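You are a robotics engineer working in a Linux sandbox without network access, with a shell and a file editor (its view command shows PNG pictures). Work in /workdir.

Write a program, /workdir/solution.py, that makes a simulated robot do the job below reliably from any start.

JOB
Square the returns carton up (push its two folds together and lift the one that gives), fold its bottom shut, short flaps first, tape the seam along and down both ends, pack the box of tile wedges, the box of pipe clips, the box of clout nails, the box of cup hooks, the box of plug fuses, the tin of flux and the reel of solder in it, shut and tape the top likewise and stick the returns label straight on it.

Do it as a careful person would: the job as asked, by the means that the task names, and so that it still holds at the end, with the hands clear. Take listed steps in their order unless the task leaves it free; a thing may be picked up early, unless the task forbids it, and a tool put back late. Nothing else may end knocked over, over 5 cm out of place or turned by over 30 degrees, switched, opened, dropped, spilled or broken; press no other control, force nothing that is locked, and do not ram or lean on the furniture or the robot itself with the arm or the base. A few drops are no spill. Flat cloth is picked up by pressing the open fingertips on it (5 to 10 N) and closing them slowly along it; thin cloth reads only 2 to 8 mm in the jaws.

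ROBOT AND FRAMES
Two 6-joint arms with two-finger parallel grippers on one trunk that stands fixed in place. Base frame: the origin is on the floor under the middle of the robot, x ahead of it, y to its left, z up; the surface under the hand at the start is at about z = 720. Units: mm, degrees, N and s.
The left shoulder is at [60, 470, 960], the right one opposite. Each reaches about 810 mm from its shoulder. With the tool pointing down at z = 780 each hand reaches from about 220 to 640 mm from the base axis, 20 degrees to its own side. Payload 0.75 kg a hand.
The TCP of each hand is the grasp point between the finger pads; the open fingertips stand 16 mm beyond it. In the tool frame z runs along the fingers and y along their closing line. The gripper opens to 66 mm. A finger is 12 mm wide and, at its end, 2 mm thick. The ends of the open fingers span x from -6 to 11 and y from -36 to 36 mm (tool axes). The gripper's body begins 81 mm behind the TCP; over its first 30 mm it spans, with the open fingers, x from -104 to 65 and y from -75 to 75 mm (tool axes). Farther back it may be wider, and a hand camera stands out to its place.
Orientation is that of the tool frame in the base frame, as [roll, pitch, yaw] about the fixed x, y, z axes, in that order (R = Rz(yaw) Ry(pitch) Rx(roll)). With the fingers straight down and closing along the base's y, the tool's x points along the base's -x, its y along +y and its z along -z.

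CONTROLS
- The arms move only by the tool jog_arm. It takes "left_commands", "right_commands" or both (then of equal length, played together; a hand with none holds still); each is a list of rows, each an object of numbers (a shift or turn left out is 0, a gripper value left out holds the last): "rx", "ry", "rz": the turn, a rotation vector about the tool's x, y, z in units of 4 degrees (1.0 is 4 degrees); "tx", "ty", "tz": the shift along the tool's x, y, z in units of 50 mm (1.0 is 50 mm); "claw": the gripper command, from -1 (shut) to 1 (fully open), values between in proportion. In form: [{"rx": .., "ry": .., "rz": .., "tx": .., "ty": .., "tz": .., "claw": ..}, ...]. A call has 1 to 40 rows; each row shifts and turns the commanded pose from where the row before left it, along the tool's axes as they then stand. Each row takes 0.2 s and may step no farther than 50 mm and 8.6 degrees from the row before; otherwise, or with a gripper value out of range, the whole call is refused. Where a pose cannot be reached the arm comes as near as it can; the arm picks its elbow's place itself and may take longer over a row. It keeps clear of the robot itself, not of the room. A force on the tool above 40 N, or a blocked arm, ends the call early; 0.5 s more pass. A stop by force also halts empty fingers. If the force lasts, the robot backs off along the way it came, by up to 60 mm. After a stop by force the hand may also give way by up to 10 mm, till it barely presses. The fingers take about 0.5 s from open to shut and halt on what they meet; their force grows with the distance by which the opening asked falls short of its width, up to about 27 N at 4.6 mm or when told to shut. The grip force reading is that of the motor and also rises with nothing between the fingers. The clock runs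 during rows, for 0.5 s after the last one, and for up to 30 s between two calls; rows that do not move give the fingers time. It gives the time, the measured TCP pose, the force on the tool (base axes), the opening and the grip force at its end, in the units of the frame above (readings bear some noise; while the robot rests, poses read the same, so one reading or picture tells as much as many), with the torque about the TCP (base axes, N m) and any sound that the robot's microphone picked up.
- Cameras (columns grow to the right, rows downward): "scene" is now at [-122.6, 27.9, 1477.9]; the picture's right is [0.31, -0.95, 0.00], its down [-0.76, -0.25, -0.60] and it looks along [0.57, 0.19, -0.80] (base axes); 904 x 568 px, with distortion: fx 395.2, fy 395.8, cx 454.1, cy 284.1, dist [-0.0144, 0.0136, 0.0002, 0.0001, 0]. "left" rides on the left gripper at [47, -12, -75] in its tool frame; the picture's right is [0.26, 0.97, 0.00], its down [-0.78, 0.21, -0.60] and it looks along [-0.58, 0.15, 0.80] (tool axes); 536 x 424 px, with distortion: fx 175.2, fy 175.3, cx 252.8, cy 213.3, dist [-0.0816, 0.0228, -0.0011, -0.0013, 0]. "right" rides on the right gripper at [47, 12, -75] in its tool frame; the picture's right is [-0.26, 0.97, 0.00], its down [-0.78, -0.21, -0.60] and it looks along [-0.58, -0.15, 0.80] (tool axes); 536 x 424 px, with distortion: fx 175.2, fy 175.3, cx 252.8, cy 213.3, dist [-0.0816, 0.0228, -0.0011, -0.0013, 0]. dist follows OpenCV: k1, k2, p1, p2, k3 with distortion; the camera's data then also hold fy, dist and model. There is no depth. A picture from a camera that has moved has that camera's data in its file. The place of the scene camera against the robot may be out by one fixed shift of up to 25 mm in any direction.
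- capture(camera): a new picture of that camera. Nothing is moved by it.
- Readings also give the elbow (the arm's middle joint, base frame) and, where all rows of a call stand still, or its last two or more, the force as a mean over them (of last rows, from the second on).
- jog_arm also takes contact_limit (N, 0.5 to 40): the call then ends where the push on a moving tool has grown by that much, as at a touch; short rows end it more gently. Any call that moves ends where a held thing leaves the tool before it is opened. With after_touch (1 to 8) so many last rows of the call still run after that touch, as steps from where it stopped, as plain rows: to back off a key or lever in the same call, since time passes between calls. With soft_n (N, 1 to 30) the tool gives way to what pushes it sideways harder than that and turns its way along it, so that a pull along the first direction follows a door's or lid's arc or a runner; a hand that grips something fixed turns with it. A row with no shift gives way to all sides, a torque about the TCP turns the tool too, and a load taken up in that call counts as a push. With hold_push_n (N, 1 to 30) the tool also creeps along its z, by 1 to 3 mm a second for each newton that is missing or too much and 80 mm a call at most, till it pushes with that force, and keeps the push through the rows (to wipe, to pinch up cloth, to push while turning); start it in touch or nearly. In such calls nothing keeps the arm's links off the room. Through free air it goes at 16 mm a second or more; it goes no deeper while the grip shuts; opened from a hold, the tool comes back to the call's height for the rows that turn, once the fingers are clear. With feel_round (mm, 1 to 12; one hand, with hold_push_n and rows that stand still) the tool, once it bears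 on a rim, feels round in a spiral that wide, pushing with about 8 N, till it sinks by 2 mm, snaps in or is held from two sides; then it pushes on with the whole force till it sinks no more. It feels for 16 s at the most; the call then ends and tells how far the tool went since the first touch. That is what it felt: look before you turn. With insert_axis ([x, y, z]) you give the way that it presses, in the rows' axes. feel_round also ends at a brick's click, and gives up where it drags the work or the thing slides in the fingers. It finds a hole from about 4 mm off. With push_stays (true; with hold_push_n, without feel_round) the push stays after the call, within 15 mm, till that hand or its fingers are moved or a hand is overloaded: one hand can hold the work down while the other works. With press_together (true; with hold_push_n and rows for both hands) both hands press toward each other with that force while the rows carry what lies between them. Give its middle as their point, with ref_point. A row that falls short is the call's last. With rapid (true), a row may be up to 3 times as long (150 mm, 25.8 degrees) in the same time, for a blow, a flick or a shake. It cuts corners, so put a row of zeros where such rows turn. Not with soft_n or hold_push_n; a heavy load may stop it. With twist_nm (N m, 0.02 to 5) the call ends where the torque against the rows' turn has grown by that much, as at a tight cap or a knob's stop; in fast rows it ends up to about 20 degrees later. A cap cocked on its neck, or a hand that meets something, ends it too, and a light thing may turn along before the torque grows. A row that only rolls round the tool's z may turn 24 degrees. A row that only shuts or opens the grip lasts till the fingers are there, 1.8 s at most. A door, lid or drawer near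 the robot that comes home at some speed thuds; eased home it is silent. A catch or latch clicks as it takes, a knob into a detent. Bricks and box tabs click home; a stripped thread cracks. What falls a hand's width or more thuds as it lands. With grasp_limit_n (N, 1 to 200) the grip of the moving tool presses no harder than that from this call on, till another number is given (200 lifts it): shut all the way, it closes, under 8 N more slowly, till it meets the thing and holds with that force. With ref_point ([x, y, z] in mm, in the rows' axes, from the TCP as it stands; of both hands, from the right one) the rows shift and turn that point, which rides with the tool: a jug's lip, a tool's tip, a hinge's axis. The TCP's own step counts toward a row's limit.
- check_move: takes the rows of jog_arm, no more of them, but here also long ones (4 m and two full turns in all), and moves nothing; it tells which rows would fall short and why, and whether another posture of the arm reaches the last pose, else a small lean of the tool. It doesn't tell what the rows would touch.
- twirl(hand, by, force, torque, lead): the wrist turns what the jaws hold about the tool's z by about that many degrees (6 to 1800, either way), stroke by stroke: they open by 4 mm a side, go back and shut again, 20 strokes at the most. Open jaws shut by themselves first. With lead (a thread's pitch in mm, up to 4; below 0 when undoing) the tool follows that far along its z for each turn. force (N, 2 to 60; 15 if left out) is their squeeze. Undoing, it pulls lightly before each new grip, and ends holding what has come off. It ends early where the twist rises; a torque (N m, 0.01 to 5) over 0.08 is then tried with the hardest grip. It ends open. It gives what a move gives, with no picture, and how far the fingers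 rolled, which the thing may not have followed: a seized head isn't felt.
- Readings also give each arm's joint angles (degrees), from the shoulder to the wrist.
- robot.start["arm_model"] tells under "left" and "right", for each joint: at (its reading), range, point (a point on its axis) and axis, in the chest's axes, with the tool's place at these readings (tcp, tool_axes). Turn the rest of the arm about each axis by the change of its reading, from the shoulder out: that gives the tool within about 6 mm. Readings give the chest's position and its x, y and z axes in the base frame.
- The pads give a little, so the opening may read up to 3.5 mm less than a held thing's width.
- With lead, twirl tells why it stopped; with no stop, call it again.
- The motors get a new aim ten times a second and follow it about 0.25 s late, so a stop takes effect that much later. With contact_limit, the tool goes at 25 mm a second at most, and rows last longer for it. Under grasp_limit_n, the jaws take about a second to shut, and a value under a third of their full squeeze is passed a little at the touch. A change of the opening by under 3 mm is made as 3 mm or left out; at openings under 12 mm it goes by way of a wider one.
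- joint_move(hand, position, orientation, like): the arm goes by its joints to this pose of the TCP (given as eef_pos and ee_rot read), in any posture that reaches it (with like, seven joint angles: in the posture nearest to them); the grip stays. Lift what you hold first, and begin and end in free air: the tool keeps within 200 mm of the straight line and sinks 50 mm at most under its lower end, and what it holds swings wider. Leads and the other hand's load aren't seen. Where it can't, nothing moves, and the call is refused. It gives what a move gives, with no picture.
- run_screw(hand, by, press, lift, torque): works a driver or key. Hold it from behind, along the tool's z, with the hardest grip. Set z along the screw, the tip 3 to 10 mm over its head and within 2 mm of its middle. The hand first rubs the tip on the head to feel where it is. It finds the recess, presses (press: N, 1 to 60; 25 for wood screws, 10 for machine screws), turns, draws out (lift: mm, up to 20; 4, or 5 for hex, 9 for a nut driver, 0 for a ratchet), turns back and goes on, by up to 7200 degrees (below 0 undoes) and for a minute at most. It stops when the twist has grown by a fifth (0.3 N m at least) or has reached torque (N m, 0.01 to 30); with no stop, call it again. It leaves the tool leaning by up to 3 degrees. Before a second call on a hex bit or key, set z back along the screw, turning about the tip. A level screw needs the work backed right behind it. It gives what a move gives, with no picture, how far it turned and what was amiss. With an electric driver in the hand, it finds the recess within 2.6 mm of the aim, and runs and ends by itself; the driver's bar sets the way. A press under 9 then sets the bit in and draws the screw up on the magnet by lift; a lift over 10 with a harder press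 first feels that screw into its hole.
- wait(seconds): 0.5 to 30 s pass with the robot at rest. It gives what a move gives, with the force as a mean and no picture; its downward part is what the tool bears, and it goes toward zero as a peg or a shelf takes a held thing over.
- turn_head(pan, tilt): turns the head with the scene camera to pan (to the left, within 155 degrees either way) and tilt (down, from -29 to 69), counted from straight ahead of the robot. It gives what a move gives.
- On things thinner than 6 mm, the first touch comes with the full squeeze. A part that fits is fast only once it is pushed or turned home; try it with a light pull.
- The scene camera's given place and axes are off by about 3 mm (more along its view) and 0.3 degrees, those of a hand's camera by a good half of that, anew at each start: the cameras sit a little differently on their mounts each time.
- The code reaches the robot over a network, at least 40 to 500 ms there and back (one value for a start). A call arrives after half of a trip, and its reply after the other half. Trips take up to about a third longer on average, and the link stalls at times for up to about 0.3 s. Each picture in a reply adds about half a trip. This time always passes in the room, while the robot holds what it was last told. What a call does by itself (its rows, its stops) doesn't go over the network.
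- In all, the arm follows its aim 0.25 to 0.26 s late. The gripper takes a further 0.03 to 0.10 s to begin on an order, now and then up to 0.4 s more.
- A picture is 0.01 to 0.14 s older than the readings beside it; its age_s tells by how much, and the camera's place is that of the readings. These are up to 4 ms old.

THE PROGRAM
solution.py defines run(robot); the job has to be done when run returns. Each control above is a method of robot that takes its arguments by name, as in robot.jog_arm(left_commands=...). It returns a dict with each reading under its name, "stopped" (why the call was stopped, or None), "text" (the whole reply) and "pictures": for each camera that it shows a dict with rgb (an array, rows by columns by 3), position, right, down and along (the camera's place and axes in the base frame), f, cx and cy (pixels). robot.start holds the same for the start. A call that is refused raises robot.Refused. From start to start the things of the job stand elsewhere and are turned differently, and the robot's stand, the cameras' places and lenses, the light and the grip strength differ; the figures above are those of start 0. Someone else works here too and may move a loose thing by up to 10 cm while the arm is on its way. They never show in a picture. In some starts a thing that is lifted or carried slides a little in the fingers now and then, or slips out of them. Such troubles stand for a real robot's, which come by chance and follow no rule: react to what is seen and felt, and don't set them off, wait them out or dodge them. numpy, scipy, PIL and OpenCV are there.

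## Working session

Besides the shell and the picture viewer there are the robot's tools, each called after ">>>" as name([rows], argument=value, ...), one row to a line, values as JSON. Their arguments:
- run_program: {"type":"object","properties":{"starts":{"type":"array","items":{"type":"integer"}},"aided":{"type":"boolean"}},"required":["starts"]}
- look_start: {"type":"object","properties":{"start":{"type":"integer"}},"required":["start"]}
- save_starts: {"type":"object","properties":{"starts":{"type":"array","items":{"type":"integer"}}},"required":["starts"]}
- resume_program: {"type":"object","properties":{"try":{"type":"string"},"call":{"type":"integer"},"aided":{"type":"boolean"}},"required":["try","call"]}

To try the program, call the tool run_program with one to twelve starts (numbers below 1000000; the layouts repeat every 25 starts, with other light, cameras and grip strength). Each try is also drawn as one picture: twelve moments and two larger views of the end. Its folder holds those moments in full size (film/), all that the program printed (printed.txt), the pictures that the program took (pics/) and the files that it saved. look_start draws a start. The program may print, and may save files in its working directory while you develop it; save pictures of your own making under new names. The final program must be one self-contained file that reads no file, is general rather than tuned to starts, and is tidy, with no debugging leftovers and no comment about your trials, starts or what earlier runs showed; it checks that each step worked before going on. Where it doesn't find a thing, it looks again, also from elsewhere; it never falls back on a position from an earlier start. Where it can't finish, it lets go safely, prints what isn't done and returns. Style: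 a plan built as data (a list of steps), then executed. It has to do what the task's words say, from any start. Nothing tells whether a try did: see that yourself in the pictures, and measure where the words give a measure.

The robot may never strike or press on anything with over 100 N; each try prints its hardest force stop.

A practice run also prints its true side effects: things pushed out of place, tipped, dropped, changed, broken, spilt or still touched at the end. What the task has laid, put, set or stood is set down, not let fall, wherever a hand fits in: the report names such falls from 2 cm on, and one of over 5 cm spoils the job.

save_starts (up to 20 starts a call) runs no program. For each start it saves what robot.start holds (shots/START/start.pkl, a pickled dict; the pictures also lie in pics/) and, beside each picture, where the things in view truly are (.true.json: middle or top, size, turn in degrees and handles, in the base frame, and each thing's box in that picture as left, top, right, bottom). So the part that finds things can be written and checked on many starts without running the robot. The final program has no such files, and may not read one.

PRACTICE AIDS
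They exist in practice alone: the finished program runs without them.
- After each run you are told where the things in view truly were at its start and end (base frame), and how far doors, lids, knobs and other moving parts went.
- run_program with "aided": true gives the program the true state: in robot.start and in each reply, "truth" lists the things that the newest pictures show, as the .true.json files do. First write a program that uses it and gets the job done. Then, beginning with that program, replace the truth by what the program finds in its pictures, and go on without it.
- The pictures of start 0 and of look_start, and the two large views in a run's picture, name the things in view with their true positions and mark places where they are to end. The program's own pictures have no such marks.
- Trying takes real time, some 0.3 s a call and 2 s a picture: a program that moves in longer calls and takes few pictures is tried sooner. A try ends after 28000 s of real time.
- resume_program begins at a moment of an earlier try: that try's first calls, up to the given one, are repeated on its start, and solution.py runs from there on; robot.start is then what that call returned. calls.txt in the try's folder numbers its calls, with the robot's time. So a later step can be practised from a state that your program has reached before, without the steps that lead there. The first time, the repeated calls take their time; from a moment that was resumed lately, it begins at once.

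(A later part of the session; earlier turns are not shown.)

```bash
cd /workdir; cat src/e_carton.py src/f_looks.py src/g_eyes.py
```

```text
# ---------------------------------------------------------------- the carton

HALF_LENGTH, HALF_WIDTH, BOARD, FLAP = 122.0, 87.0, 4.0, 86.0
BOTTOM_UP, UPRIGHT = 189.0, 105.0
NEAR, FAR, LEFT, RIGHT = 0, 180, -90, 90
SHORT, LONG = (NEAR, FAR), (LEFT, RIGHT)
HALF_TUBE = 137.0


class Tube:
    """The carton lying open-ended on a long wall. Its pose lies under that wall's middle, with x away from the robot.

    The short walls rise by an angle from the right: 0 is flat and 90 square."""

    def __init__(self, pose, angle):
        self.pose, self.angle = pose, angle

    def hull(self):
        c, s = cos_sin(self.angle)
        return block(self.pose, (-HALF_TUBE, -122 - 170 * max(c, 0), 0), (HALF_TUBE, 122 - 170 * min(c, 0), 10 + 168 * s))


class Carton:
    """The standing carton. Its pose lies on the table under its middle, with x along the seam and toward the robot.

    An upper flap is named by the heading of its wall in those axes. Its fold is 0 upright and 90 shut."""

    def __init__(self, pose, top):
        self.pose, self.top = pose, top
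        self.folds = dict.fromkeys(SHORT + LONG, 0.0)

    def hinge(self, flap):
        """Axes in the middle of a flap's crease: x outward, z up."""
        out, height = (HALF_LENGTH, self.top - 6) if flap in SHORT else (HALF_WIDTH, self.top - 2)
        return self.pose @ Pose(rot_z(flap) @ vec(out, 0, height), rot_z(flap))

    def flap(self, flap, fold):
        """Axes of a folded flap: x out of its outer face, z from the crease to its edge."""
        return self.hinge(flap) @ turned(rot_y(-fold))

    def flap_block(self, flap, fold=None):
        half = HALF_WIDTH - 4 if flap in SHORT else HALF_LENGTH - 1
        return block(self.flap(flap, self.folds[flap] if fold is None else fold), (-2, -half, 0), (2, half, FLAP))

    def walls(self):
        return [block(self.hinge(flap), (-2, -half, -self.top), (2, half, 0))
                for flaps, half in ((SHORT, HALF_WIDTH), (LONG, HALF_LENGTH)) for flap in flaps]

    def blocks(self, but=()):
        return self.walls() + [self.flap_block(flap) for flap in self.folds if flap not in but]

    def body(self, above=0):
        return block(self.pose, (-HALF_LENGTH - 2, -HALF_WIDTH - 2, 0), (HALF_LENGTH + 2, HALF_WIDTH + 2, self.top + above))

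    def hull(self):
        return self.body(max(FLAP * max(cos_sin(fold)[0], 0) for fold in self.folds.values()))


# ---------------------------------------------------------------- what things look like

# A paint is a hue (log red and log blue over green), and ranges of its strength and of its log brightness,
# all against the colour of the table.
Paint = namedtuple('Paint', 'red blue weakest strongest darkest lightest')
PAINTS = {
    'table': Paint(0, 0, 0, 0, -0.55, 0.15),
    'card': Paint(0.2, -0.29, 0.7, 2.6, -2.4, 0.1), 'tape': Paint(0.4, -0.62, 0.3, 1.3, -1.8, 0.3),
    'yellow': Paint(0.18, -1, 0.5, 1.4, -1.6, 0), 'blue': Paint(-0.54, 0.52, 0.45, 1.6, -1.9, 0),
    'orange': Paint(0.62, -0.55, 0.6, 1.5, -1.7, 0), 'green': Paint(-0.6, -0.2, 0.4, 1.6, -1.9, 0),
    'purple': Paint(0.23, 0.55, 0.45, 1.5, -2, 0), 'red': Paint(1, -0.03, 0.3, 1.4, -1.8, 0.2)}
Part = namedtuple('Part', 'paint points facing', defaults=(None,))


def drum(x, y, radius, zs):
    return np.array([[x + radius * c, y + radius * s, z] for c, s in map(cos_sin, range(0, 360, 20)) for z in zs])


def corners(box):
    return box.pose @ (family((-1, 1), (-1, 1), (-1, 1)) * box.half)


def plate(length, width, z):
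    return family((-length / 2, length / 2), (-width / 2, width / 2), (z,))


def box_parts(size, paint):
    """A small box: coloured ends, printed sides and a white top with a dark band along it."""
    length, width, top = size
    ends = (-length / 2, length / 2)
    return [Part(paint, family(ends, (-width / 2, width / 2), (0, top))),
            *(Part('dim', family(ends, (s * width / 2,), (0, top)), s * Y) for s in (1, -1)),
            Part(None, plate(length, width, top), Z), Part('pale', plate(length - 4, width - 4, top), Z),
            Part(None, plate(length, 0.52 * width, top), Z), Part('dim', plate(length, 0.4 * width, top), Z)]


def tin_parts(size, paint):
    radius, top = size[0] / 2, size[2]
    return [Part(paint, drum(0, 0, radius, (0, top - 6))), Part(None, drum(0, 0, radius, (top - 6, top))),
            Part(paint, plate(33, 17, top), Z)]


def reel_parts(size, paint):
    radius, top = size[0] / 2, size[2]
    return [Part(paint, drum(0, 0, radius, (0, 2))), Part(None, drum(0, 0, radius - 3, (2, top - 2))),
            Part(paint, drum(0, 0, radius, (top - 2, top))), Part(None, plate(40, 16, top))]


def amid_table(parts):
    """A thing's parts with a strip of bare table round them."""
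    outline = cv2.convexHull(np.concatenate([part.points for part in parts])[:, :2].astype(np.float32))[:, 0]
    feet = np.pad(outline, ((0, 0), (0, 1)))[:, None]
    return [Part(paint, (feet + drum(0, 0, reach, (0,))[::2]).reshape(-1, 3)) for paint, reach in (('table', 22), (None, 9))] + parts


# The gun lies on its side; its axes start on the table under the handle, with x toward the nose.
GUN_LIFT = 29.0
GUN_PARTS = [Part('red', family((-58, 68), (-11, 11), (14, 44))), Part('dim', drum(235, -34, 11, (4, 54))),
             Part('tape', drum(131, 25, 54, (4, 54))), Part(None, drum(131, 25, 53, (54,))),
             Part('red', drum(131, 25, 37, (55,)))]
# The label's axes start under its middle, with x toward the feeder that it stands out from.
LABEL_LIFT = 75.0
LABEL_PARTS = [Part('dark', family((-25, 83), (-59, 59), (0, LABEL_LIFT - 1))), Part('pale', plate(114, 76, LABEL_LIFT), Z),
               Part(None, plate(100, 64, LABEL_LIFT), Z)]


def tube_parts(angle):
    """The carton lying open-ended on its front wall, with its side walls raised by an angle toward -y."""
    c, s = cos_sin(abs(angle))
    ring = np.array([(120, 2), (-120, 2), (-120 - 170 * c - 2 * s, 6 + 170 * s), (120 - 170 * c + 2 * s, 6 + 170 * s)])
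    return [Part('card', np.array([(x, y, z + dz) for x in (-reach, reach) for y, z in (ring[i - 1], ring[i]) for dz in (-2, 2)]))
            for i, reach in enumerate((133, 137, 133, 137))]


def carton_parts(top, folds):
    carton = Carton(WORLD, top)
    parts = [Part('card', family((-HALF_LENGTH, HALF_LENGTH), (-HALF_WIDTH, HALF_WIDTH), (0, top - 2)))]
    for flap, fold in folds.items():
        half = HALF_WIDTH - 2 if flap in SHORT else HALF_LENGTH - 1
        parts.append(Part('card', carton.flap(flap, min(fold, 90)) @ family((0,), (-half, half), (0, FLAP - 2))))
    return parts


# ---------------------------------------------------------------- finding things

TABLE_GRID = grid(vec(300, -420, TABLE), np.arange(0, 750, 8)[:, None] * Y, np.arange(0, 380, 8)[:, None] * X)


def table_colour(views):
    colours = np.concatenate([sample(view.rgb, view.project(TABLE_GRID)).reshape(-1, 3) for view in views]).astype(float)
    grey = colours[colours.max(1) < 1.4 * colours.min(1)]
    return np.median(grey[grey[:, 1] > 0.55 * np.percentile(grey[:, 1], 90)], 0)


def unhidden(view):
    """Which pixels of a picture show neither the arms nor the robot's slab."""
    height, width = view.rgb.shape[:2]
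    ground = view.on_level(np.mgrid[2:width:4, 2:height:4].T, SLAB.pose.p[2] + SLAB.half[2])
    free = (ground[..., 0] > SLAB.pose.p[0] + SLAB.half[0] + 4) | (view.pose.p[0] > 175)
    free = cv2.resize(free.astype(np.uint8), (width, height), interpolation=cv2.INTER_NEAREST)
    for side, (centres, radii) in view.arms.items():
        local = view.pose.local(centres)
        sizes = view.matrix[0, 0] * (radii + 4) * np.linalg.norm(local, axis=1) / np.maximum(local[:, 2], 1) ** 2
        some = slice(2 * len(FINGER) if side == view.camera else None)
        for pixel, size in zip(view.project(centres)[some], sizes[some]):
            if pixel[0] > -999 and size < 200:
                cv2.circle(free, pixel.round().astype(int).tolist(), round(size), 0, -1)
    if view.camera in SIDES:
        free[int(0.8 * height):] = 0
    return free


class Samples:
    """The colours that a picture shows at some points."""

    def __init__(self, view, points):
        if view.free is None:
            view.free = unhidden(view)
        pixels = view.project(points)
        self.seen = sample(view.free, pixels, cv2.INTER_NEAREST).astype(np.float32)
        red, green, blue = np.moveaxis(np.log((sample(view.rgb, pixels) + np.float32(4)) / np.float32(view.white + 4)), -1, 0)
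        self.red, self.blue, self.light = red - green, blue - green, (red + green + blue) / 3

    def likeness(self, name):
        paint = PAINTS[name]
        strength = (self.red * paint.red + self.blue * paint.blue) / (paint.red ** 2 + paint.blue ** 2 + 1e-9)
        strength = np.clip(strength, paint.weakest, paint.strongest)
        spread = 0.07 + 0.15 * np.hypot(self.red, self.blue) + 0.04 * np.maximum(-self.light, 0)
        off = np.hypot(self.red - strength * paint.red, self.blue - strength * paint.blue) / spread
        shade = (self.light - np.clip(self.light, paint.darkest, paint.lightest)) / 0.2
        return np.exp(-off ** 2 - shade ** 2)

    def evidence(self, name):
        """From 1 where the paint shows to -1 where something else does; 0 where nothing can be told."""
        if name is None:
            return 0 * self.seen
        if name in PAINTS:
            return self.seen * (2 * self.likeness(name) - 1)
        shade = (-0.2 - self.light) / 0.45 * (-1 if name == 'pale' else 1)
        if name == 'dark':
            shade = np.minimum(shade, 3.5 - 10 * np.hypot(self.red, self.blue))
        return self.seen * np.clip(shade, -1, 1)


class Patch:
    """A picture redrawn as seen straight toward a spot, to hold drawings of a thing against."""

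    def __init__(self, view, centre, radius, size):
        self.pose = Pose(view.pose.p, frame(centre - view.pose.p, x=view.pose.R[:, 0] + 0.01))
        span = min(radius / norm(centre - view.pose.p), 1.4)
        ticks = np.linspace(-span, span, size)[:, None] * 100
        self.samples = Samples(view, grid(self.pose @ (100 * Z), ticks * self.pose.R[:, 0], ticks * self.pose.R[:, 1]))
        self.size, self.scale = size, (size - 1) / 2 / span
        self.names, self.maps = [None], self.samples.evidence(None).reshape(1, -1)

    def draw(self, parts, pose):
        canvas, eye = np.zeros((self.size, self.size), np.uint8), pose.local(self.pose.p)
        local = (self.pose.inverse() @ pose) @ np.concatenate([part.points for part in parts])
        pixels = (16 * (self.scale * local[:, :2] / np.maximum(local[:, 2:], 10) + (self.size - 1) / 2)).astype(np.int32)
        for paint, points, facing in parts:
            outline, pixels = pixels[:len(points)], pixels[len(points):]
            if paint not in self.names:
                self.names.append(paint)
                self.maps = np.vstack([self.maps, self.samples.evidence(paint).ravel()])
            if facing is None or (eye - points[0]) @ facing > 0:
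                cv2.fillConvexPoly(canvas, cv2.convexHull(outline), self.names.index(paint), shift=4)
        return canvas.ravel()

    def judge(self, parts, pose):
        """The evidence for a drawing, and how many of its pixels are in view, paint by paint."""
        canvas = self.draw(parts, pose)
        inside = np.flatnonzero(canvas)
        paints = canvas[inside]
        return np.array([np.bincount(paints, weights, len(self.names))[1:]
                         for weights in (self.maps[paints, inside], self.samples.seen.ravel()[inside], None)])


Fit = namedtuple('Fit', 'pose shape quality seen weight')


def patches_for(parts, views, pose, slack, size):
    """Patches that take in a thing, and the thing's radius."""
    points = pose @ np.concatenate([part.points for part in parts])
    centre = (points.min(0) + points.max(0)) / 2
    radius = np.linalg.norm(points - centre, axis=1).max()
    return [Patch(view, centre, 1.1 * radius + 2 * slack, size) for view in views], radius


def verdict(patches, parts, pose, shape=()):
    """How well a drawing's worst paint suits some patches; a paint that hardly shows counts for little."""
    evidence, seen, total = np.array([patch.judge(parts, pose) for patch in patches]).swapaxes(0, 1)
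    doubt = 0.04 * seen.sum() + 1
    quality = (evidence.sum(0) + doubt / 2) / (seen.sum(0) + doubt)
    return Fit(pose, tuple(shape), quality.min(), (seen.sum(1) / (total.sum(1) + 1)).max(),
               evidence.sum(1) @ [patch.scale ** -2 for patch in patches])


def fit(parts_of, views, pose, shape=(), slack=12, size=150):
    """The pose in a given one's level, and the shape numbers, at which a thing's drawing suits the pictures best."""
    patches, radius = patches_for(parts_of(*shape), views, pose, slack, size)

    def misfit(x):
        return -sum(patch.judge(parts_of(*x[3:]), pose @ slid(*x[:3]))[0].sum() for patch in patches)

    x = vec(0, 0, 0, *shape)
    for step in (slack, slack / 3):
        simplex = x + step * np.vstack([0 * x, np.diag([1, 1, 60 / radius] + [0.5] * len(shape))])
        x = optimize.minimize(misfit, x, method='Nelder-Mead', options={'initial_simplex': simplex, 'xatol': 0.25, 'fatol': 1e9}).x
    return verdict(patches, parts_of(*x[3:]), pose @ slid(*x[:3]), x[3:])


def top_view(parts):
    """Spots of a thing as seen from above, and of the table round it: paint, x, y and height."""
    tops = [(part, cv2.convexHull(part.points[:, :2].astype(np.float32))) for part in parts
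            if part.facing is None or part.facing[2] > 0]
    points = np.concatenate([part.points for part in parts])[:, :2]
    low, high = points.min(0), points.max(0)
    pitch = math.sqrt(np.prod(high - low) / 70)
    spots = []
    for x, y in itertools.product(*(np.linspace(a - 1.5 * pitch, b + 1.5 * pitch, round((b - a) / pitch) + 4)
                                    for a, b in zip(low, high))):
        depths = [cv2.pointPolygonTest(hull, (x, y), True) for _, hull in tops]
        over = [part for (part, _), depth in zip(tops, depths) if depth >= 0]
        if over and over[-1].paint:
            spots.append((over[-1].paint, x, y, over[-1].points[:, 2].max()))
        elif not over and -2 * pitch < max(depths) < -0.9 * pitch:
            spots.append(('table', x, y, 0))
    return spots


def search(parts, views, low, high, yaws, count):
    """The poses between two corners of the table at which a thing's top fits the pictures best."""
    spots, cell = top_view(parts), 4
    border = math.ceil(max(math.hypot(x, y) for _, x, y, _ in spots) / cell)
    rows, columns = (math.ceil((b - a) / cell) for a, b in zip(low, high))
    plane = grid(vec(*low, TABLE), cell * np.arange(-border, columns + border)[:, None] * Y,
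                 cell * np.arange(-border, rows + border)[:, None] * X)
    maps = {}
    for height in {spot[3] for spot in spots}:
        samples = [Samples(view, plane + height * Z) for view in views]
        for paint in {spot[0] for spot in spots if spot[3] == height}:
            mean = sum(s.evidence(paint) for s in samples) / (0.5 + sum(s.seen for s in samples))
            maps[paint, height] = cv2.blur(mean, (2, 2)) * (0.25 if paint == 'table' else 1)
    scores = np.zeros((len(yaws), rows, columns), np.float32)
    for score, yaw in zip(scores, yaws):
        for paint, x, y, height in spots:
            i, j = border + np.round(rot_z(yaw)[:2, :2] @ (x, y) / cell).astype(int)
            score += maps[paint, height][i:i + rows, j:j + columns]
    best = scores.max(0)
    peaks = sorted(np.argwhere(best == ndimage.maximum_filter(best, 9)).tolist(), key=lambda at: -best[at[0], at[1]])
    return [on_table(low[0] + cell * i, low[1] + cell * j, yaws[scores[:, i, j].argmax()]) for i, j in peaks[:count]]


def best_views(views, point, count):
    """The pictures that show a point most closely."""
    def detail(view):
        around = point + family((-25, 25), (-25, 25), (0,))
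        steep = -unit(point - view.pose.p)[2]
        return Samples(view, around).seen.mean() ** 2 * steep * view.matrix[0, 0] / norm(point - view.pose.p)

    return sorted(views, key=detail)[-count:]
```

```bash
cd /workdir; cat src/h_bench.py src/z_plan.py src/dev.py w/b.sh
```

```text
# ---------------------------------------------------------------- the things on the table

class Thing:
    """A thing on the table: its looks, the boxes that it fills, the hand on its side and where to search for it."""

    def __init__(self, name, parts, boxes, side, area, yaws):
        self.name, self.parts, self.boxes, self.side, self.area, self.yaws = name, parts, boxes, side, area, yaws
        self.middle = np.concatenate([part.points for part in parts]).mean(0)
        self.pose, self.setting = None, parts

    def blocks(self, pose=None):
        return [block(pose or self.pose, low, high) for low, high in self.boxes]


class Ware(Thing):
    """One of the things to pack. Its pose lies under its middle, with x along its length."""

    def __init__(self, name, size, looks, paint):
        self.size, self.round, self.slot = vec(*size), looks is not box_parts, None
        half = self.size / 2 * (0.9 if self.round else 1)
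        super().__init__(name, looks(size, paint), [((-half[0], -half[1], 0), (half[0], half[1], size[2]))], 'left',
                         ((170, -340), (780, 520)), range(0, 180, 15))
        self.grip, self.opening = max(size[2] - 20, 9), min(size[1] + 16, OPEN)
        self.setting = amid_table(self.parts)


WARES = [('box of tile wedges', (75, 50, 36), box_parts, 'yellow'), ('box of pipe clips', (75, 48, 34), box_parts, 'blue'),
         ('box of clout nails', (70, 45, 32), box_parts, 'orange'), ('box of cup hooks', (70, 45, 28), box_parts, 'green'),
         ('box of plug fuses', (60, 40, 22), box_parts, 'purple'), ('tin of flux', (52, 52, 34), tin_parts, 'red'),
         ('reel of solder', (52, 52, 28), reel_parts, 'dark')]
REST = vec(0, -20, 112, 0, 88, 0)
HAND_CAMERA = vec(47, 0, -75)
POOR = 0.12


class Bench(Pilot):
    """The robot and what it has seen on its table."""

    def __init__(self, robot):
        super().__init__(robot)
        self.wares = [Ware(*row) for row in WARES]
        self.gun = Thing('tape gun', GUN_PARTS, [((-60, -12, 0), (80, 12, 45)), ((76, -30, 0), (188, 80, 56)),
                                                 ((180, -48, 0), (249, 10, 56))],
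                         'right', ((140, -700), (640, -160)), range(-48, 49, 6))
        self.label = Thing('returns label', LABEL_PARTS, [((-57, -60, 0), (84, 60, LABEL_LIFT + 1))],
                           'right', ((400, -620), (820, -60)), range(-54, 55, 6))
        self.carton = self.reserved = self.gun_home = None
        self.low, self.high = vec(175, -900), vec(700, 900)
        self.guards = [block(WORLD, (175, -900, TABLE), (900, 900, 815)), block(WORLD, (690, -600, TABLE), (900, 600, 1020))]

    def loose(self, but=None):
        """The wares that lie on the table."""
        return [ware for ware in self.wares if ware.pose and ware.slot is None and ware is not but]

    def fixtures(self, but=None):
        known = [thing for thing in (self.gun, self.label) if thing.pose and thing is not but]
        return self.guards + [box for thing in known for box in thing.blocks()]

    def things(self, but=None):
        return self.fixtures(but) + [box for ware in self.loose(but) for box in ware.blocks()]

    def obstacles(self, but=None):
        return self.things(but) + ([self.carton.hull()] if self.carton else [])

    def reach_for(self, *paths):
        for path in paths:
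            self.approach(path, self.obstacles())

    def rest(self, *sides):
        for side in sides or SIDES:
            self.travel(side, REST, self.obstacles())
            if not self.arms[side].exact and not self.arms[side].load.weight:
                self.pin(side)

    def capture(self, camera):
        return View(self, camera, self.call('capture', camera=camera)['pictures'][camera])

    def look(self):
        """A picture of the table with the arms out of the way."""
        self.rest()
        return self.capture('scene')

    def peek(self, side, point, toward=None):
        """A picture of a point from a hand camera near it, if need be from a given side of it."""
        poses = []
        for bearing, slope in family(range(0, 360, 30), (35, 55, 80)):
            back = rot_z(bearing) @ rot_y(-slope) @ X
            if toward is None or back @ toward > 0.45:
                turns = [frame(-back, x=X + 0.01) @ rot_z(roll) @ rot_y(45) for roll in range(0, 360, 30)]
                poses += [Pose(point + 230 * back - R @ HAND_CAMERA, R) for R in turns]
        self.reach_for(self.plan(side, [Station(stack(poses), OPEN, NO_PUSH, self.obstacles() + [TOP])], want=30))
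        return self.capture(side)

    def look_round(self):
        """Pictures of the whole table from the head and from the hands."""
        views = [self.look()]
        for x, y in ((250, 300), (250, 120), (520, 300), (540, 60), (540, -160), (280, -300)):
            side = 'left' if y > 0 else 'right'
            try:
                views.append(self.peek(side, vec(x, y, TABLE)))
            except OutOfReach:
                continue
            self.rest(side)
        return views

    def sight(self, thing, views, pose=None, slack=6, size=110):
        """How a thing suits the best of some pictures, near a pose or else near where it was last seen."""
        pose = pose or thing.pose
        return fit(lambda: thing.parts, best_views(views, pose @ thing.middle, 4), pose, slack=slack, size=size)

    def find(self, thing, views):
        """Searches some pictures for a thing. Tells whether it showed."""
        thing.pose = None
        taken, fits = self.obstacles()[len(self.guards):], []
        for pose in search(thing.parts, views, *thing.area, thing.yaws, 20):
            if gap_to_blocks(Balls((pose @ thing.middle)[None], np.zeros(1)), taken) > 12:
                pose = self.sight(thing, views, pose, slack=12, size=70).pose
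                patches, _ = patches_for(thing.setting, best_views(views, pose.p, 9), pose, 0, 70)
                fits.append(verdict(patches, thing.setting, pose))
        fits = [f for f in fits if f.seen > 0.3 and f.quality > POOR]
        if fits:
            thing.pose = self.sight(thing, views, max(fits, key=lambda f: f.quality).pose, slack=4).pose
        return bool(fits)

    def find_again(self, thing, view):
        if not self.find(thing, [view]) and not self.find(thing, self.look_round()):
            raise Trouble(f'the {thing.name} is nowhere to be seen')

    def review(self, *things):
        """Looks whether the carton and some things, or else all loose wares, are still where they were."""
        view = self.look()
        self.follow_carton(view)
        for thing in things or self.loose():
            seen = thing.pose and self.sight(thing, [view])
            if seen and (seen.seen < 0.6 or self.behind_carton(view, thing)):
                continue
            if not seen or seen.quality < POOR:
                self.find_again(thing, view)
            elif norm(seen.pose.p - thing.pose.p) > 6:
                thing.pose = seen.pose
        return view

    def behind_carton(self, view, thing):
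        ends = corners(thing.blocks()[0])
        line = ends + np.linspace(0, 0.35, 30)[:, None, None] * (view.pose.p - ends)
        return gap_to_blocks(Balls(line.reshape(-1, 3), np.zeros(1)), [self.carton.hull()]) < 0

    def check_from_hand(self, thing, side):
        """Refits a thing's pose from the hand that hovers at it; one that has gone is forgotten."""
        seen = self.sight(thing, [self.capture(side)], size=150)
        if seen.quality < 0 or norm(seen.pose.p - thing.pose.p) > 25:
            thing.pose = None
            raise Trouble(f'the {thing.name} is not where it was')
        thing.pose = seen.pose

    def sight_carton(self, view, pose=None, shaped=False):
        """How the carton suits a picture. With shaped, the long flaps' folds are fitted too."""
        carton = self.carton
        if isinstance(carton, Tube):
            return fit(tube_parts, [view], pose or carton.pose, (carton.angle,), size=260)
        shape = [carton.folds[flap] for flap in LONG] if shaped else ()
        return fit(lambda *folds: carton_parts(carton.top, {**carton.folds, **dict(zip(LONG, folds))}), [view],
                   pose or carton.pose, shape, size=260)

    def follow_carton(self, view, shaped=False):
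        """Updates the carton from a picture; it may have been shifted."""
        carton = self.carton
        seen = self.sight_carton(view, shaped=shaped)
        if seen.quality < 0.72:
            tries = [self.sight_carton(view, carton.pose @ slid(*shift, 0), shaped) for shift in family((-60, 60), (-60, 60))]
            seen = max([seen, *tries], key=lambda f: f.weight)
        if seen.quality < 0.6:
            raise Trouble('the carton does not look as it should')
        carton.pose = seen.pose
        if isinstance(carton, Tube):
            carton.angle = max(abs(seen.shape[0]), 2)
        else:
            carton.folds.update(zip(LONG, np.clip(seen.shape, 0, 90)))


# ---------------------------------------------------------------- getting ready

SURVEY = np.array([[25, -10, 145, 70, 45, 15], [-5, -15, 150, 100, 30, -110], [55, 25, 120, 75, -65, -45],
                   [30, -10, 130, 160, 35, 40], [35, 40, 55, 165, -85, 150], [20, 0, 100, 50, 55, 140],
                   [70, 10, 125, -80, 80, 120], [65, 10, 130, -80, 40, 0], [70, 20, 115, -60, 95, -40],
                   [40, 15, 60, -5, 95, 10], [10, 45, 70, 85, 90, -30], [5, -5, 110, -50, 35, -60]], float)


def survey(bench):
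    """Calibrates arms and cameras on pictures from many postures, and finds every thing in them."""
    bench.call('turn_head', pan=-5, tilt=52)
    views = [bench.look()]
    for side in SIDES:
        for q in SURVEY:
            bench.travel(side, q, bench.obstacles())
            views.append(bench.capture(side))
        bench.rest(side)
    if calibrate(bench, views, find_matches(views)) < 500:
        raise Trouble('the pictures have too little in common')
    for camera in ('scene', *SIDES):
        bench.whites[camera] = table_colour([view for view in views if view.camera == camera])
    views[0] = bench.look()
    bench.carton = Tube(search(tube_parts(2), views[:1], (220, -240), (560, 160), range(-40, 41, 5), 1)[0], 2)
    bench.follow_carton(views[0])
    for thing in (bench.label, bench.gun, *bench.wares):
        if not bench.find(thing, [view for view in views if view.camera != other(thing.side)]):
            bench.find_again(thing, views[0])
    level(bench, views)
    take_stock(bench)


def take_stock(bench):
    """Notes how far the table is known to reach, where the leaflet may stand behind it, and the gun's place."""
    spread = np.concatenate([corners(box) for box in bench.obstacles()[len(bench.guards):]])[:, :2]
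    bench.low, bench.high = spread.min(0), spread.max(0)
    farthest = max(thing.pose.p[0] for thing in (bench.label, *bench.wares))
    bench.guards = [block(WORLD, (max(farthest + 55, 670), -600, TABLE), (1000, 600, 1020))]
    bench.gun_home = bench.gun.pose


def level(bench, views):
    """Corrects the heights of arms and cameras, so that the wares are seen to stand on the table."""
    close = [view for view in views if view.camera == 'left']
    lift = np.median([fit(lambda up, parts=ware.parts: [part._replace(points=part.points + up * Z) for part in parts],
                          best_views(close, ware.pose @ ware.middle, 7), ware.pose, (0,), slack=6, size=110).shape[0]
                      for ware in bench.wares])
    for shift in (bench.left.base, bench.right.base, bench.head_shift):
        shift[2] -= np.clip(lift, -8, 8)
    for view in views:
        view.place()
    for thing in (bench.label, bench.gun, *bench.wares):
        thing.pose = bench.sight(thing, [view for view in views if view.camera != other(thing.side)], slack=4).pose


def check_survey(bench):
    bench.review(bench.label, bench.gun, *bench.wares)


def work_sites(bench):
    """Where the carton stands to have its bottom shut, to be packed and to have its top shut."""
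    x = bench.low[0] + 125
    packing = on_table(max(x, 345), np.interp(x, (345, 420), (-25, 20)), np.interp(x, (345, 420), (160, 150)))
    return on_table(max(x, 380), -80, 165), packing, on_table(max(x, 412), -55, 152)


# ---------------------------------------------------------------- the plan

Step = namedtuple('Step', 'words act check tries', defaults=(3,))
PLAN = [
    Step('find the things', survey, check_survey),
    Step('clear the working room', clear_table, check_cleared),
    Step('lay the flat carton where it can open', lay_out, check_laid_out, 4),
    Step('square the carton up', square, check_square, 4),
    Step('stand it bottom up', stand, partial(check_site, number=0)),
    Step('fold the bottom shut', fold_bottom, check_flaps),
    Step('tape the bottom', tape, check_tape, 4),
    Step('turn the carton over', turn_over, partial(check_site, number=1)),
    *(Step(f'pack the {row[0]}', partial(pack, number=i), partial(check_packed, number=i), 5) for i, row in enumerate(WARES)),
    Step('slide the carton clear of the robot', slide_on, partial(check_site, number=2)),
    Step('fold the top shut', fold_top, check_flaps),
    Step('tape the top', tape, check_tape, 4),
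    Step('stick the label on', stick_label, check_label),
    Step('press the label down', press_label, check_label_straight, 2),
    Step('leave the tape gun in its place', settle_gun, check_gun),
]


def back_out(bench, side):
    """Takes a hand out of touch: the gun straight up, anything else back the way it came."""
    arm = bench.arms[side]
    if arm.held and arm.width < arm.held.width - 8:
        arm.load, arm.held = NO_LOAD, None
    if not arm.held and arm.load is not LABEL_LOAD and arm.opening == SHUT and arm.width > 1.5:
        bench.grip(**{side: min(arm.width + 16, OPEN)})
    trail = arm.trail[:1 + np.argmin([np.abs(q - arm.aim).sum() for q in arm.trail or [arm.aim]])]
    if arm.load is GUN_LOAD:
        bench.move(10, right=arm.goal.shifted(max(0, 1000 - arm.goal.p[2], 40) * Z))
    elif trail:
        bench.follow(14, **{side: [Knot(q) for q in trail[::-1]]})


def recover(bench):
    """Gets both hands free and empty after something has gone wrong."""
    for _ in range(3):
        with suppress(Trouble, bench.robot.Refused):
            for side in SIDES[::-1]:
                back_out(bench, side)
            for side in SIDES[::-1]:
                if bench.arms[side].held:
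                    bench.rest(other(side))
                    put_back(bench, side)
            return bench.rest()


def carry_out(bench, step):
    """Does a step and checks it, again if need be. Tells whether it worked."""
    for _ in range(step.tries):
        try:
            step.act(bench)
            step.check(bench)
            return True
        except (Trouble, bench.robot.Refused) as trouble:
            print(f'{step.words}: {trouble}')
            recover(bench)
    return False


def give_up(bench):
    """Lets go of whatever a hand still has, low over the table, and takes the hands clear."""
    recover(bench)


def run(robot):
    bench = Bench(robot)
    for number, step in enumerate(PLAN):
        if not carry_out(bench, step):
            give_up(bench)
            print('Not done:', '; '.join(later.words for later in PLAN[number:]))
            return
    print('The job is done.')

# ======== DEV ONLY
import pickle,base64,time,traceback,io,sys
I_=lambda v:','.join('%d'%round(x) for x in v)
P_=lambda P:I_([*P.p[:2],yaw_of(P)])
def getcal(s): return [s.left.zero,s.left.base,s.left.mount,s.right.zero,s.right.base,s.right.mount,s.head_shift,s.head_mount]
class PK(pickle.Pickler):
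    def persistent_id(s,o):
        if isinstance(o,type) and globals().get(o.__name__) is o and o.__module__==Pose.__module__: return o.__name__
        if isinstance(o,Thing): return 'thing:'+o.name
        if isinstance(o,Load):
            for n in('NO_LOAD','GUN_LOAD','LABEL_LOAD'):
                if o is globals()[n]: return n
class UPK(pickle.Unpickler):
    def persistent_load(s,n): return type('F',(),{'__new__':lambda *a:None}) if n=='Fit' else s.things[n[6:]] if n.startswith('thing:') else globals()[n]
class Dev(Bench):
    def __init__(s,robot):
        s.n=0; s.snd=[]; s.log=open('log.txt','w'); s.T={}; s.last=robot.start; s.tag=''; s.first=0
        if not RESUME: Bench.__init__(s,robot); return
        class R: start=None
        u=UPK(io.BytesIO(base64.b64decode(RESUME))); last=pickle.load(io.BytesIO(base64.b64decode(RESUME0))); R.start=last; Bench.__init__(s,R); s.robot=robot
        u.things={t.name:t for t in(s.gun,s.label,*s.wares)}; st=u.load()
        for h in SIDES: s.arms[h].__dict__.update(st['arms'][h].__dict__)
        for n,d in st['things'].items(): u.things[n].__dict__.update(d)
        s.__dict__.update(st['own']); s.last=last
    def keep(s,i):
        s.first=i; skip=('robot','log','arms','left','right','wares','gun','label','last','lastfit')
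        st=dict(arms=s.arms,things={t.name:{k:v for k,v in t.__dict__.items() if k in('pose','slot','last')} for t in(s.gun,s.label,*s.wares)},own={k:v for k,v in s.__dict__.items() if k not in skip})
        f=io.BytesIO(); PK(f).dump(st); pickle.dump((s.n,f.getvalue(),pickle.dumps(s.plain())),open(f'state{i:02d}.pk','wb'))
    def plain(s): return {k:v for k,v in s.last.items() if k not in('pictures','truth','arm_model')}
    def say(s,*a): print(*a,file=s.log,flush=True)
    def call(s,control,**k):
        s.n+=1
        try: r=Bench.call(s,control,**k)
        except s.robot.Refused as e: s.say('   REFUSED',control,str(e)[:200]); raise
        if 'left_eef_pos' in r: s.last=r
        if r.get('heard'): s.snd.append('heard:'+r['heard'][:60])
        if control=='capture':
            for t in r.get('truth') or []: s.T[t['name']]=dict(t,seen=s.n)
            c=k['camera']; pickle.dump(dict(cal=getcal(s),pic=r['pictures'][c],truth=r.get('truth'),read=s.plain(),whites=dict(s.whites)),open(f'c{s.n:03d}_{c}.pkl','wb'))
            o=[]
            for n,t in s.T.items():
                if t['seen']!=s.n or c!='scene': continue
                if n=='returns carton': o.append(f"C {I_(t['centre'])} y{t['yaw']:.0f} t{t['tilt']}")
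                elif 'now' in t: o.append(''.join(w[0] for w in n.split()[2:])+f"={t['now']:.0f}")
            s.say(f'   [{s.n}{c[0]}]',*sorted(o))
        return r
    def show(s,hs):
        snd,s.snd=s.snd,[]; f=sys._getframe(2)
        while f.f_code.co_name in('play','follow','tread','move','approach','reach_for','retreat','grip'): f=f.f_back
        s.say(s.n,s.tag or f.f_code.co_name,*[f"{h[0].upper()} {I_(a.pose.p)} e {I_(a.pose.p-a.goal.p)} r{a.pose.angle_to(a.goal):.0f}{' Q'+I_(a.q-a.aim) if np.abs(a.q-a.aim).max()>8 else ''} F {I_(a.force)} w{a.width:.0f}" for h in hs for a in [s.arms[h]]],*snd); s.tag=''
    def play(s,rows,tries=3):
        try: Bench.play(s,rows,tries)
        except Trouble as e: s.say('   TROUBLE',str(e)[:150]); s.show(list(rows)); raise
        s.show(list(rows))
    def grip(s,**k): Bench.grip(s,**k); s.tag='grip'; s.show(list(k))
    def true(s,th):
        t=s.T.get('red tape gun' if th is s.gun else th.name)
        if not t or not th.pose: return ''
        P=on_table(*t['handles'][0][:2],t['yaw']) if th is s.gun else on_table(*t['centre'][:2],t['yaw']+90*(th is s.label))
        return 'err '+I_([*(th.pose.p-P.p)[:2],wrap(yaw_of(th.pose)-yaw_of(P),1 if getattr(th,'round',0) else 180)])
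    def sight(s,*a,**k): s.lastfit=Bench.sight(s,*a,**k); return s.lastfit
    def check_from_hand(s,th,side):
        was=th.pose
        try: Bench.check_from_hand(s,th,side)
        finally: s.say('   hand sees',th.name,'q%.2f'%s.lastfit.quality,P_(was),'->',P_(s.lastfit.pose),s.true(th))
    def find(s,th,views):
        ok=Bench.find(s,th,views); s.say('   find',th.name,len(views),ok and P_(th.pose)+' q%.2f'%s.lastfit.quality,s.true(th)); return ok
    def sight_carton(s,*a,**k): f=Bench.sight_carton(s,*a,**k); s.say('   carton',P_(s.carton.pose),'->',P_(f.pose),I_(f.shape),'q%.2f'%f.quality); return f
def _wrap(name,tell):
    f=globals()[name]
    def g(*a,**k): r=f(*a,**k); tell(r,*a); return r
    globals()[name]=g
B=[]
_wrap('tape_cover',lambda r,*a:B[0].say('   cover %.2f'%r))
_wrap('stuck_label',lambda r,*a:B[0].say('   label',I_([*B[0].carton.pose.local(r.pose.p)[:2],wrap(yaw_of(r.pose)-yaw_of(B[0].carton.pose),180)]),'q%.2f'%r.quality))
_wrap('calibrate',lambda r,*a:B[0].say('   calibrated',r))
def run(robot):
    b=Dev(robot); B[:]=[b]; globals()['print']=lambda *a,**k:(__import__('builtins').print(*a,**k),k or b.say('!!',*a))
    try:
        for i,step in list(enumerate(PLAN))[b.first:LAST+1]:
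            b.keep(i); b.say(f"== {i} {step.words} n={b.n} t={b.last.get('t',0):.0f} cpu={time.process_time():.0f}")
            if ONCE: step=step._replace(tries=ONCE)
            if not carry_out(b,step): print('FAILED at',i); give_up(b); return
        b.keep(i+1); b.say(f"== end n={b.n} t={b.last.get('t',0):.0f} cpu={time.process_time():.0f}"); print('done')
    except Exception: b.say(traceback.format_exc()[-900:]); print('CRASH',traceback.format_exc()[-200:])
_wrap('feel_table',lambda r,b,p:b.say('   felt',p.side,np.round(b.arms[p.side].base,1)))
#!/bin/bash
# b.sh LAST ONCE [RUNDIR STEP] : build a dev solution.py (stop after step LAST; ONCE=max tries or 0; resume at STEP)
cd /workdir
python3 - "$@" <<'Q'
import sys,pickle,base64,glob,os
a=b=''
if len(sys.argv)>3:
    d=sorted(glob.glob(f'runs/{sys.argv[3]}*'))[-1]; n,a,b=pickle.load(open(f'{d}/state{int(sys.argv[4]):02d}.pk','rb')); a,b=(base64.b64encode(x).decode() for x in(a,b)); print('resume',d[5:],'call',n)
src=''.join(open(f).read() for f in sorted(glob.glob('src/[a-z]_*.py')))+f'\nLAST,ONCE={sys.argv[1]},{sys.argv[2]}\nRESUME={a!r}\nRESUME0={b!r}\n'+open('src/dev.py').read()+(open(os.environ['EXP']).read() if os.environ.get('EXP') else '')
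compile(src,'solution.py','exec'); open('solution.py','w').write(src)
Q
python3 - <<'Q'
import os,pickle,runpy
os.chdir('/workdir/w/dry'); G=runpy.run_path('/workdir/solution.py')
class R: start=pickle.load(open('/workdir/shots/7/start.pkl','rb'))
G['Dev'](R)
Q
```

```bash
cd /workdir; cat src/i_wares.py
```

```text
# ---------------------------------------------------------------- handling the wares

LEANS = range(-10, 46, 5)
PLUMB = frame(-Z, x=X)
FLOOR = 2 * BOARD
Grasp = namedtuple('Grasp', 'cost side take give')
Slot = namedtuple('Slot', 'enter x y z')
Held = namedtuple('Held', 'thing tool home width')


def ground(box, margin):
    """Balls that cover the table under a block and a margin round it."""
    ticks = [np.linspace(-half, half, 2 + int(half / 12)) for half in box.half]
    points = np.unique(np.round((box.pose @ family(*ticks))[:, :2] / 12), axis=0) * 12
    return Balls(np.column_stack([points, np.full(len(points), TABLE + 18)]), np.full(len(points), margin + 6.0))


def room_of(bench, *paths):
    """The room near the table that the arms take on some paths."""
    centres, radii = joined(*(bench.swept(path.side, path.knots) for path in paths))
    low = centres[:, 2] - radii < TABLE + 50
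    return Balls(centres[low], radii[low] + 8)


def lies_in(room, ware, pose=None):
    return len(room.radii) > 0 and gap_to_blocks(room, ware.blocks(pose)) < 0


def table_stations(ware, pose, blocks):
    """The way down to a ware on the table, for each lean of the hand and each way of turning it."""
    leans, yaws = family(LEANS, range(0, 360, 15 if ware.round else 180)).T
    R = np.array([pose.R @ rot_z(yaw) @ rot_y(lean) @ PLUMB for lean, yaw in zip(leans, yaws)])
    return [Station(tips_at(pose @ (0, 0, ware.grip + up), R), ware.opening, NO_PUSH, blocks, (), np.abs(leans) / 100)
            for up in (90, 45, 20, 0)]


def slot_stations(ware, carton, slot):
    """The way down into a slot of the carton, along it and a little up again."""
    leans, tilts, yaws = family(LEANS, range(-24, 25, 4), range(-20, 21, 10) if ware.round else (-4, 0, 4)).T
    R = np.array([carton.pose.R @ rot_z(yaw) @ rot_x(tilt) @ rot_y(lean) @ PLUMB for lean, tilt, yaw in zip(leans, tilts, yaws)])
    tilts = np.radians(np.abs(tilts))
    grip = (ware.grip * np.cos(tilts) + ware.size[1] / 2 * np.sin(tilts))[:, None] * Z
    way = [(slot.enter, z) for z in (205, 150, 100, slot.z + 30, slot.z + 5)] + [(slot.x, slot.z + up) for up in (4, 0, 28)]
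    return [Station(tips_at(carton.pose @ (x, slot.y, z) + grip, R), ware.size[1] + 6, NO_PUSH, carton.blocks(), (),
                    tilts + np.abs(yaws) / 100) for x, z in way]


def free_slots(bench, ware):
    """Where a ware may go: two rows of two boxes, pushed to the far end, and on them the small box and the round things.

    That leaves the near end free for bending its flap in."""
    number, before = bench.wares.index(ware), [w for w in bench.wares if w.slot]
    rows = [row for row in (1, -1) if number not in (1, 3, 6) or not bench.wares[number - 1].slot
            or bench.wares[number - 1].slot.y * row < 0]
    if number < 4:
        return [Slot(*((-45, -55), (32, 9))[number // 2], 38 * row, FLOOR) for row in rows]
    below = {row: [w.size[2] for w in before[:4] if w.slot.y * row > 0] or [34, 32] for row in rows}
    if number == 4:
        return [Slot(-40, -55, 32 * row, FLOOR + below[row][0]) for row in rows]
    return [Slot(0, 0, 32 * row, FLOOR + below[row][-1] + 2) for row in rows]


class Choices:
    """Stations with their cost for one hand, by the hand's lean."""

    def __init__(self, bench, side, stations):
        self.side, self.stations = side, stations
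        self.rates = bench.rate(side, stations).reshape(len(LEANS), -1)
        self.best = self.rates.min(1)

    def at(self, lean):
        return picked(self.stations, [lean * self.rates.shape[1] + self.rates[lean].argmin()])

    def to(self, give):
        """The best grasp that serves both these stations and others."""
        lean = (self.best + give.best).argmin()
        return Grasp(self.best[lean] + give.best[lean], self.side, self.at(lean), give.at(lean))


class Packing:
    """The ways of putting a ware into the carton from places on the table."""

    def __init__(self, bench, ware, carton):
        self.bench, self.ware, self.blocks = bench, ware, bench.things(ware) + [carton.body(FLAP)]
        self.gives = [(slot, Choices(bench, side, slot_stations(ware, carton, slot)))
                      for side in SIDES for slot in free_slots(bench, ware)]

    def takes(self, pose):
        return {side: Choices(self.bench, side, table_stations(self.ware, pose, self.blocks)) for side in SIDES}

    def best(self, pose):
        """The best grasp from a pose, and its slot."""
        takes = self.takes(pose)
        return min(((takes[give.side].to(give), slot) for slot, give in self.gives), key=lambda pair: pair[0].cost)


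def parking_places(bench, ware, side, room):
    """Poses on the known table that are clear of some room and of other things, the handiest first."""
    spots = family(*(np.arange(a + 28, b - 27, 18) for a, b in zip(bench.low, bench.high)), (TABLE + 18,))
    out = np.linalg.norm(spots[:, :2] - SHOULDER[side][:2], axis=1)
    spots, out = spots[out < 700], out[out < 700]
    poses, outline = [], family((-1, 0, 1), (-1, 1), (0,)) * (ware.size / 2 - 10)
    for turn in (0,) if ware.round else (0, 30, -30, 60, -60, 90):
        R = np.array([rot_z(heading(spot - SHOULDER[side]) + turn) for spot in spots])
        balls = Balls(spots[:, None] + outline @ R.swapaxes(1, 2), np.full(len(outline), 10.0))
        gap = gap_to_blocks(balls, [*bench.obstacles(ware), block(WORLD, (0, -900, 0), (200, 900, 900))])
        inside = (distance.cdist(balls.centres.reshape(-1, 3), room.centres) < room.radii + 12).any(1)
        free = (gap > 24) & ~inside.reshape(len(spots), -1).any(1)
        worth = np.abs(out - 420) / 3 - np.minimum(gap, 40) + abs(turn) / 3 - spots[:, 1] * SIGN[side] / 8
        poses += [(w, Pose(spot - 18 * Z, axes)) for w, spot, axes in zip(worth[free], spots[free], R[free])]
    return [pose for _, pose in sorted(poses, key=lambda pair: pair[0])]


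def park(bench, ware, packing, room):
    """Moves a ware out of some room, to a place from which it can be packed. Tells whether there was a way."""
    blocks, found = bench.obstacles(ware), []
    for side in SIDES:
        take = Choices(bench, side, table_stations(ware, ware.pose, blocks))
        if take.best.min() == math.inf:
            continue
        places = parking_places(bench, ware, side, room)
        for pose in places[:20] + places[20::max(1, len(places) // 40)]:
            grasp = take.to(Choices(bench, side, table_stations(ware, pose, blocks)))
            cost = grasp.cost < math.inf and grasp.cost + packing.best(pose)[0].cost
            if cost and cost < math.inf:
                found.append((cost + 0.05 * len(found), grasp, pose))
            if len(found) >= 6:
                break
        if found:
            _, grasp, pose = min(found, key=lambda row: row[0])
            convey(bench, ware, grasp, len(grasp.give))
            ware.pose = pose
            bench.review()
            return True
    return False


def drag(bench, ware, room):
    """Draws a ware that is too far off to be gripped nearer, with the fingertips pressed on it. Tells whether it could."""
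    plans, radius = [], norm(ware.size[:2]) / 2 - 5
    for side in SIDES:
        out = norm((ware.pose.p - SHOULDER[side])[:2])
        for bearing, length in family(range(0, 360, 15), range(30, 151, 20)):
            shift = length * rot_z(bearing)[:, 0]
            left_over = norm((ware.pose.p + shift - SHOULDER[side])[:2])
            lane = ware.pose @ (0, 0, 18) + np.linspace(0.2, 1, 9)[:, None] * shift
            lane = Balls(lane, np.full(len(lane), radius))
            if 560 < out < 760 and left_over < out - 25 and gap_to_blocks(lane, bench.fixtures() + [bench.carton.hull()]) > 0:
                blockers = [w for w in bench.loose(ware) if lies_in(lane, w)]
                cost = max(left_over, 580) + length / 5 + 150 * len(blockers) + 40 * lies_in(room, ware, ware.pose.shifted(shift))
                plans.append((cost, side, shift, lane, blockers))
    for _, side, shift, lane, blockers in sorted(plans, key=lambda row: row[0])[:12]:
        R = np.array([rot_z(heading(SHOULDER[side] - ware.pose.p) + yaw) @ rot_y(lean) @ PLUMB @ rot_z(roll)
                      for yaw, lean, roll in family(range(-30, 31, 15), range(10, 61, 10), (0, 90, 270))])
        spot, press = ware.pose @ (0, 0, ware.size[2]) - 8 * unit(shift), 2 * unit(shift) - 5 * Z
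        way = [(50 * Z, NO_PUSH), (15 * Z, NO_PUSH), (3 * Z, -5 * Z), (3 * Z + shift / 2, press), (3 * Z + shift, press),
               (15 * Z + shift, NO_PUSH), (50 * Z + shift, NO_PUSH)]
        blocks = bench.obstacles(ware)
        try:
            path = bench.plan(side, [Station(tips_at(spot + d, R), SHUT, push, blocks) for d, push in way])
        except OutOfReach:
            continue
        if blockers:
            return clear(bench, joined(room, lane), blockers)
        bench.rest(other(side))
        bench.reach_for(path)
        bench.follow(7, **{side: path.knots[1:]})
        ware.pose = ware.pose.shifted(shift)
        bench.review()
        return True
    return False


def clear(bench, room, wares):
    """Moves some wares to places outside some room. Tells whether it moved any."""
    upright = isinstance(bench.carton, Carton) and bench.carton.top == UPRIGHT
    site = bench.carton if upright else Carton(work_sites(bench)[1], UPRIGHT)
    room = joined(room, bench.reserved)
    for means in (lambda w: park(bench, w, Packing(bench, w, site), room), lambda w: drag(bench, w, room)):
        if any(means(ware) for ware in wares):
            return True
    return False


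def make_room(bench, room, also=lambda ware: False):
    """Clears some room of wares, and moves those that a further test names."""
    for _ in range(16):
        wares = [ware for ware in bench.loose() if lies_in(room, ware) or also(ware)]
        if not wares:
            return
        if not clear(bench, room, wares):
            break
    if any(lies_in(room, ware) for ware in wares):
        raise Trouble('a ware cannot be moved out of the way')


def with_room(bench, planner):
    """The paths that a planner finds among given blocks. Wares that leave it none are moved first."""
    try:
        return planner(bench.things())
    except OutOfReach:
        make_room(bench, room_of(bench, *planner(bench.fixtures())))
        return planner(bench.things())


def convey(bench, ware, grasp, release):
    """Picks a ware up, takes it along a grasp's stations and lets go at the one of that number."""
    side, arm, before = grasp.side, bench.arms[grasp.side], ware.pose
    bench.rest(other(side))
    bench.reach_for(bench.plan(side, grasp.take))
    bench.check_from_hand(ware, side)
    if ware.round:
        ware.pose = Pose(ware.pose.p, before.R)
    change = ware.pose @ before.inverse()
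    down = bench.plan(side, [s._replace(poses=change @ s.poses, avoid=()) for s in grasp.take], stay=True).knots
    bench.follow(12, **{side: down})
    bench.grip(**{side: SHUT})
    if not -9 < arm.width - ware.size[1] < 4:
        raise Trouble(f'the grip has missed the {ware.name}')
    outline = ware.pose @ (family((-1, 0, 1), (-1, 1), (0, 2)) * (ware.size / 2 - 10) + 10 * Z)
    arm.load = Load(np.column_stack([arm.goal.local(outline), np.full(len(outline), 12)]), 1.5, TIP * Z, TIP * Z, None)
    arm.held, ware.pose = Held(ware, arm.goal, ware.pose, arm.width), None
    bench.follow(12, **{side: slack(down[-2::-1])})
    knots = slack(bench.plan(side, grasp.give, load=NO_LOAD).knots)
    bench.travel(side, knots[0].q, bench.obstacles())
    bench.follow(10, **{side: knots[1:release]})
    miss = arm.pose.p - arm.goal.p
    if arm.width < ware.size[1] - 9 or norm(miss) > 16:
        raise Trouble(f'the {ware.name} has not got to its place')
    arm.load, arm.held = NO_LOAD, None
    bench.grip(**{side: ware.size[1] + 8})
    bench.follow(14, **{side: knots[release:] + knots[2::-1]})


def pack(bench, number):
    ware = bench.wares[number]
    bench.review(*(w for w in bench.wares if w.slot is None))
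    for _ in range(5):
        packing = Packing(bench, ware, bench.carton)
        grasp, slot = packing.best(ware.pose)
        if grasp.cost < 6:
            break
        if park(bench, ware, packing, bench.reserved) or grasp.cost == math.inf and free_up(bench, ware):
            continue
        break
    if grasp.cost == math.inf:
        raise Trouble(f'no hand can bring the {ware.name} into the carton')
    convey(bench, ware, grasp, len(grasp.give) - 1)
    ware.slot = slot


def free_up(bench, ware):
    """Makes a ware easier to take, by moving its neighbours away or else drawing it nearer. Tells whether it could."""
    for side in SIDES:
        try:
            path = bench.plan(side, table_stations(ware, ware.pose, bench.fixtures() + [bench.carton.hull()]), beside=[None])
        except OutOfReach:
            continue
        room = room_of(bench, path)
        if clear(bench, room, [w for w in bench.loose(ware) if lies_in(room, w)]):
            return True
    return drag(bench, ware, bench.reserved)


def check_packed(bench, number):
    ware = bench.wares[number]
    view = bench.review()
    if bench.find(ware, [view]):
        ware.slot = None
        raise Trouble(f'the {ware.name} lies outside the carton')


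def put_back(bench, side):
    """Sets what a hand holds down where it belongs."""
    arm = bench.arms[side]
    thing, tool, home, width = arm.held
    opening = min(width + 28, OPEN)
    way = [Station(stack([tool.shifted(up * Z)]), None) for up in (80, 30, 10, 0)]
    path = bench.plan(side, [station._replace(opening=SHUT) for station in way])
    bench.reach_for(path)
    bench.tread([path], 1, None, 6)
    arm.load, arm.held, thing.pose = NO_LOAD, None, home
    bench.move(**{side: tool})
    bench.grip(**{side: opening})
    bench.move(10, **{side: tool.ahead(-15).shifted(65 * Z)})
```

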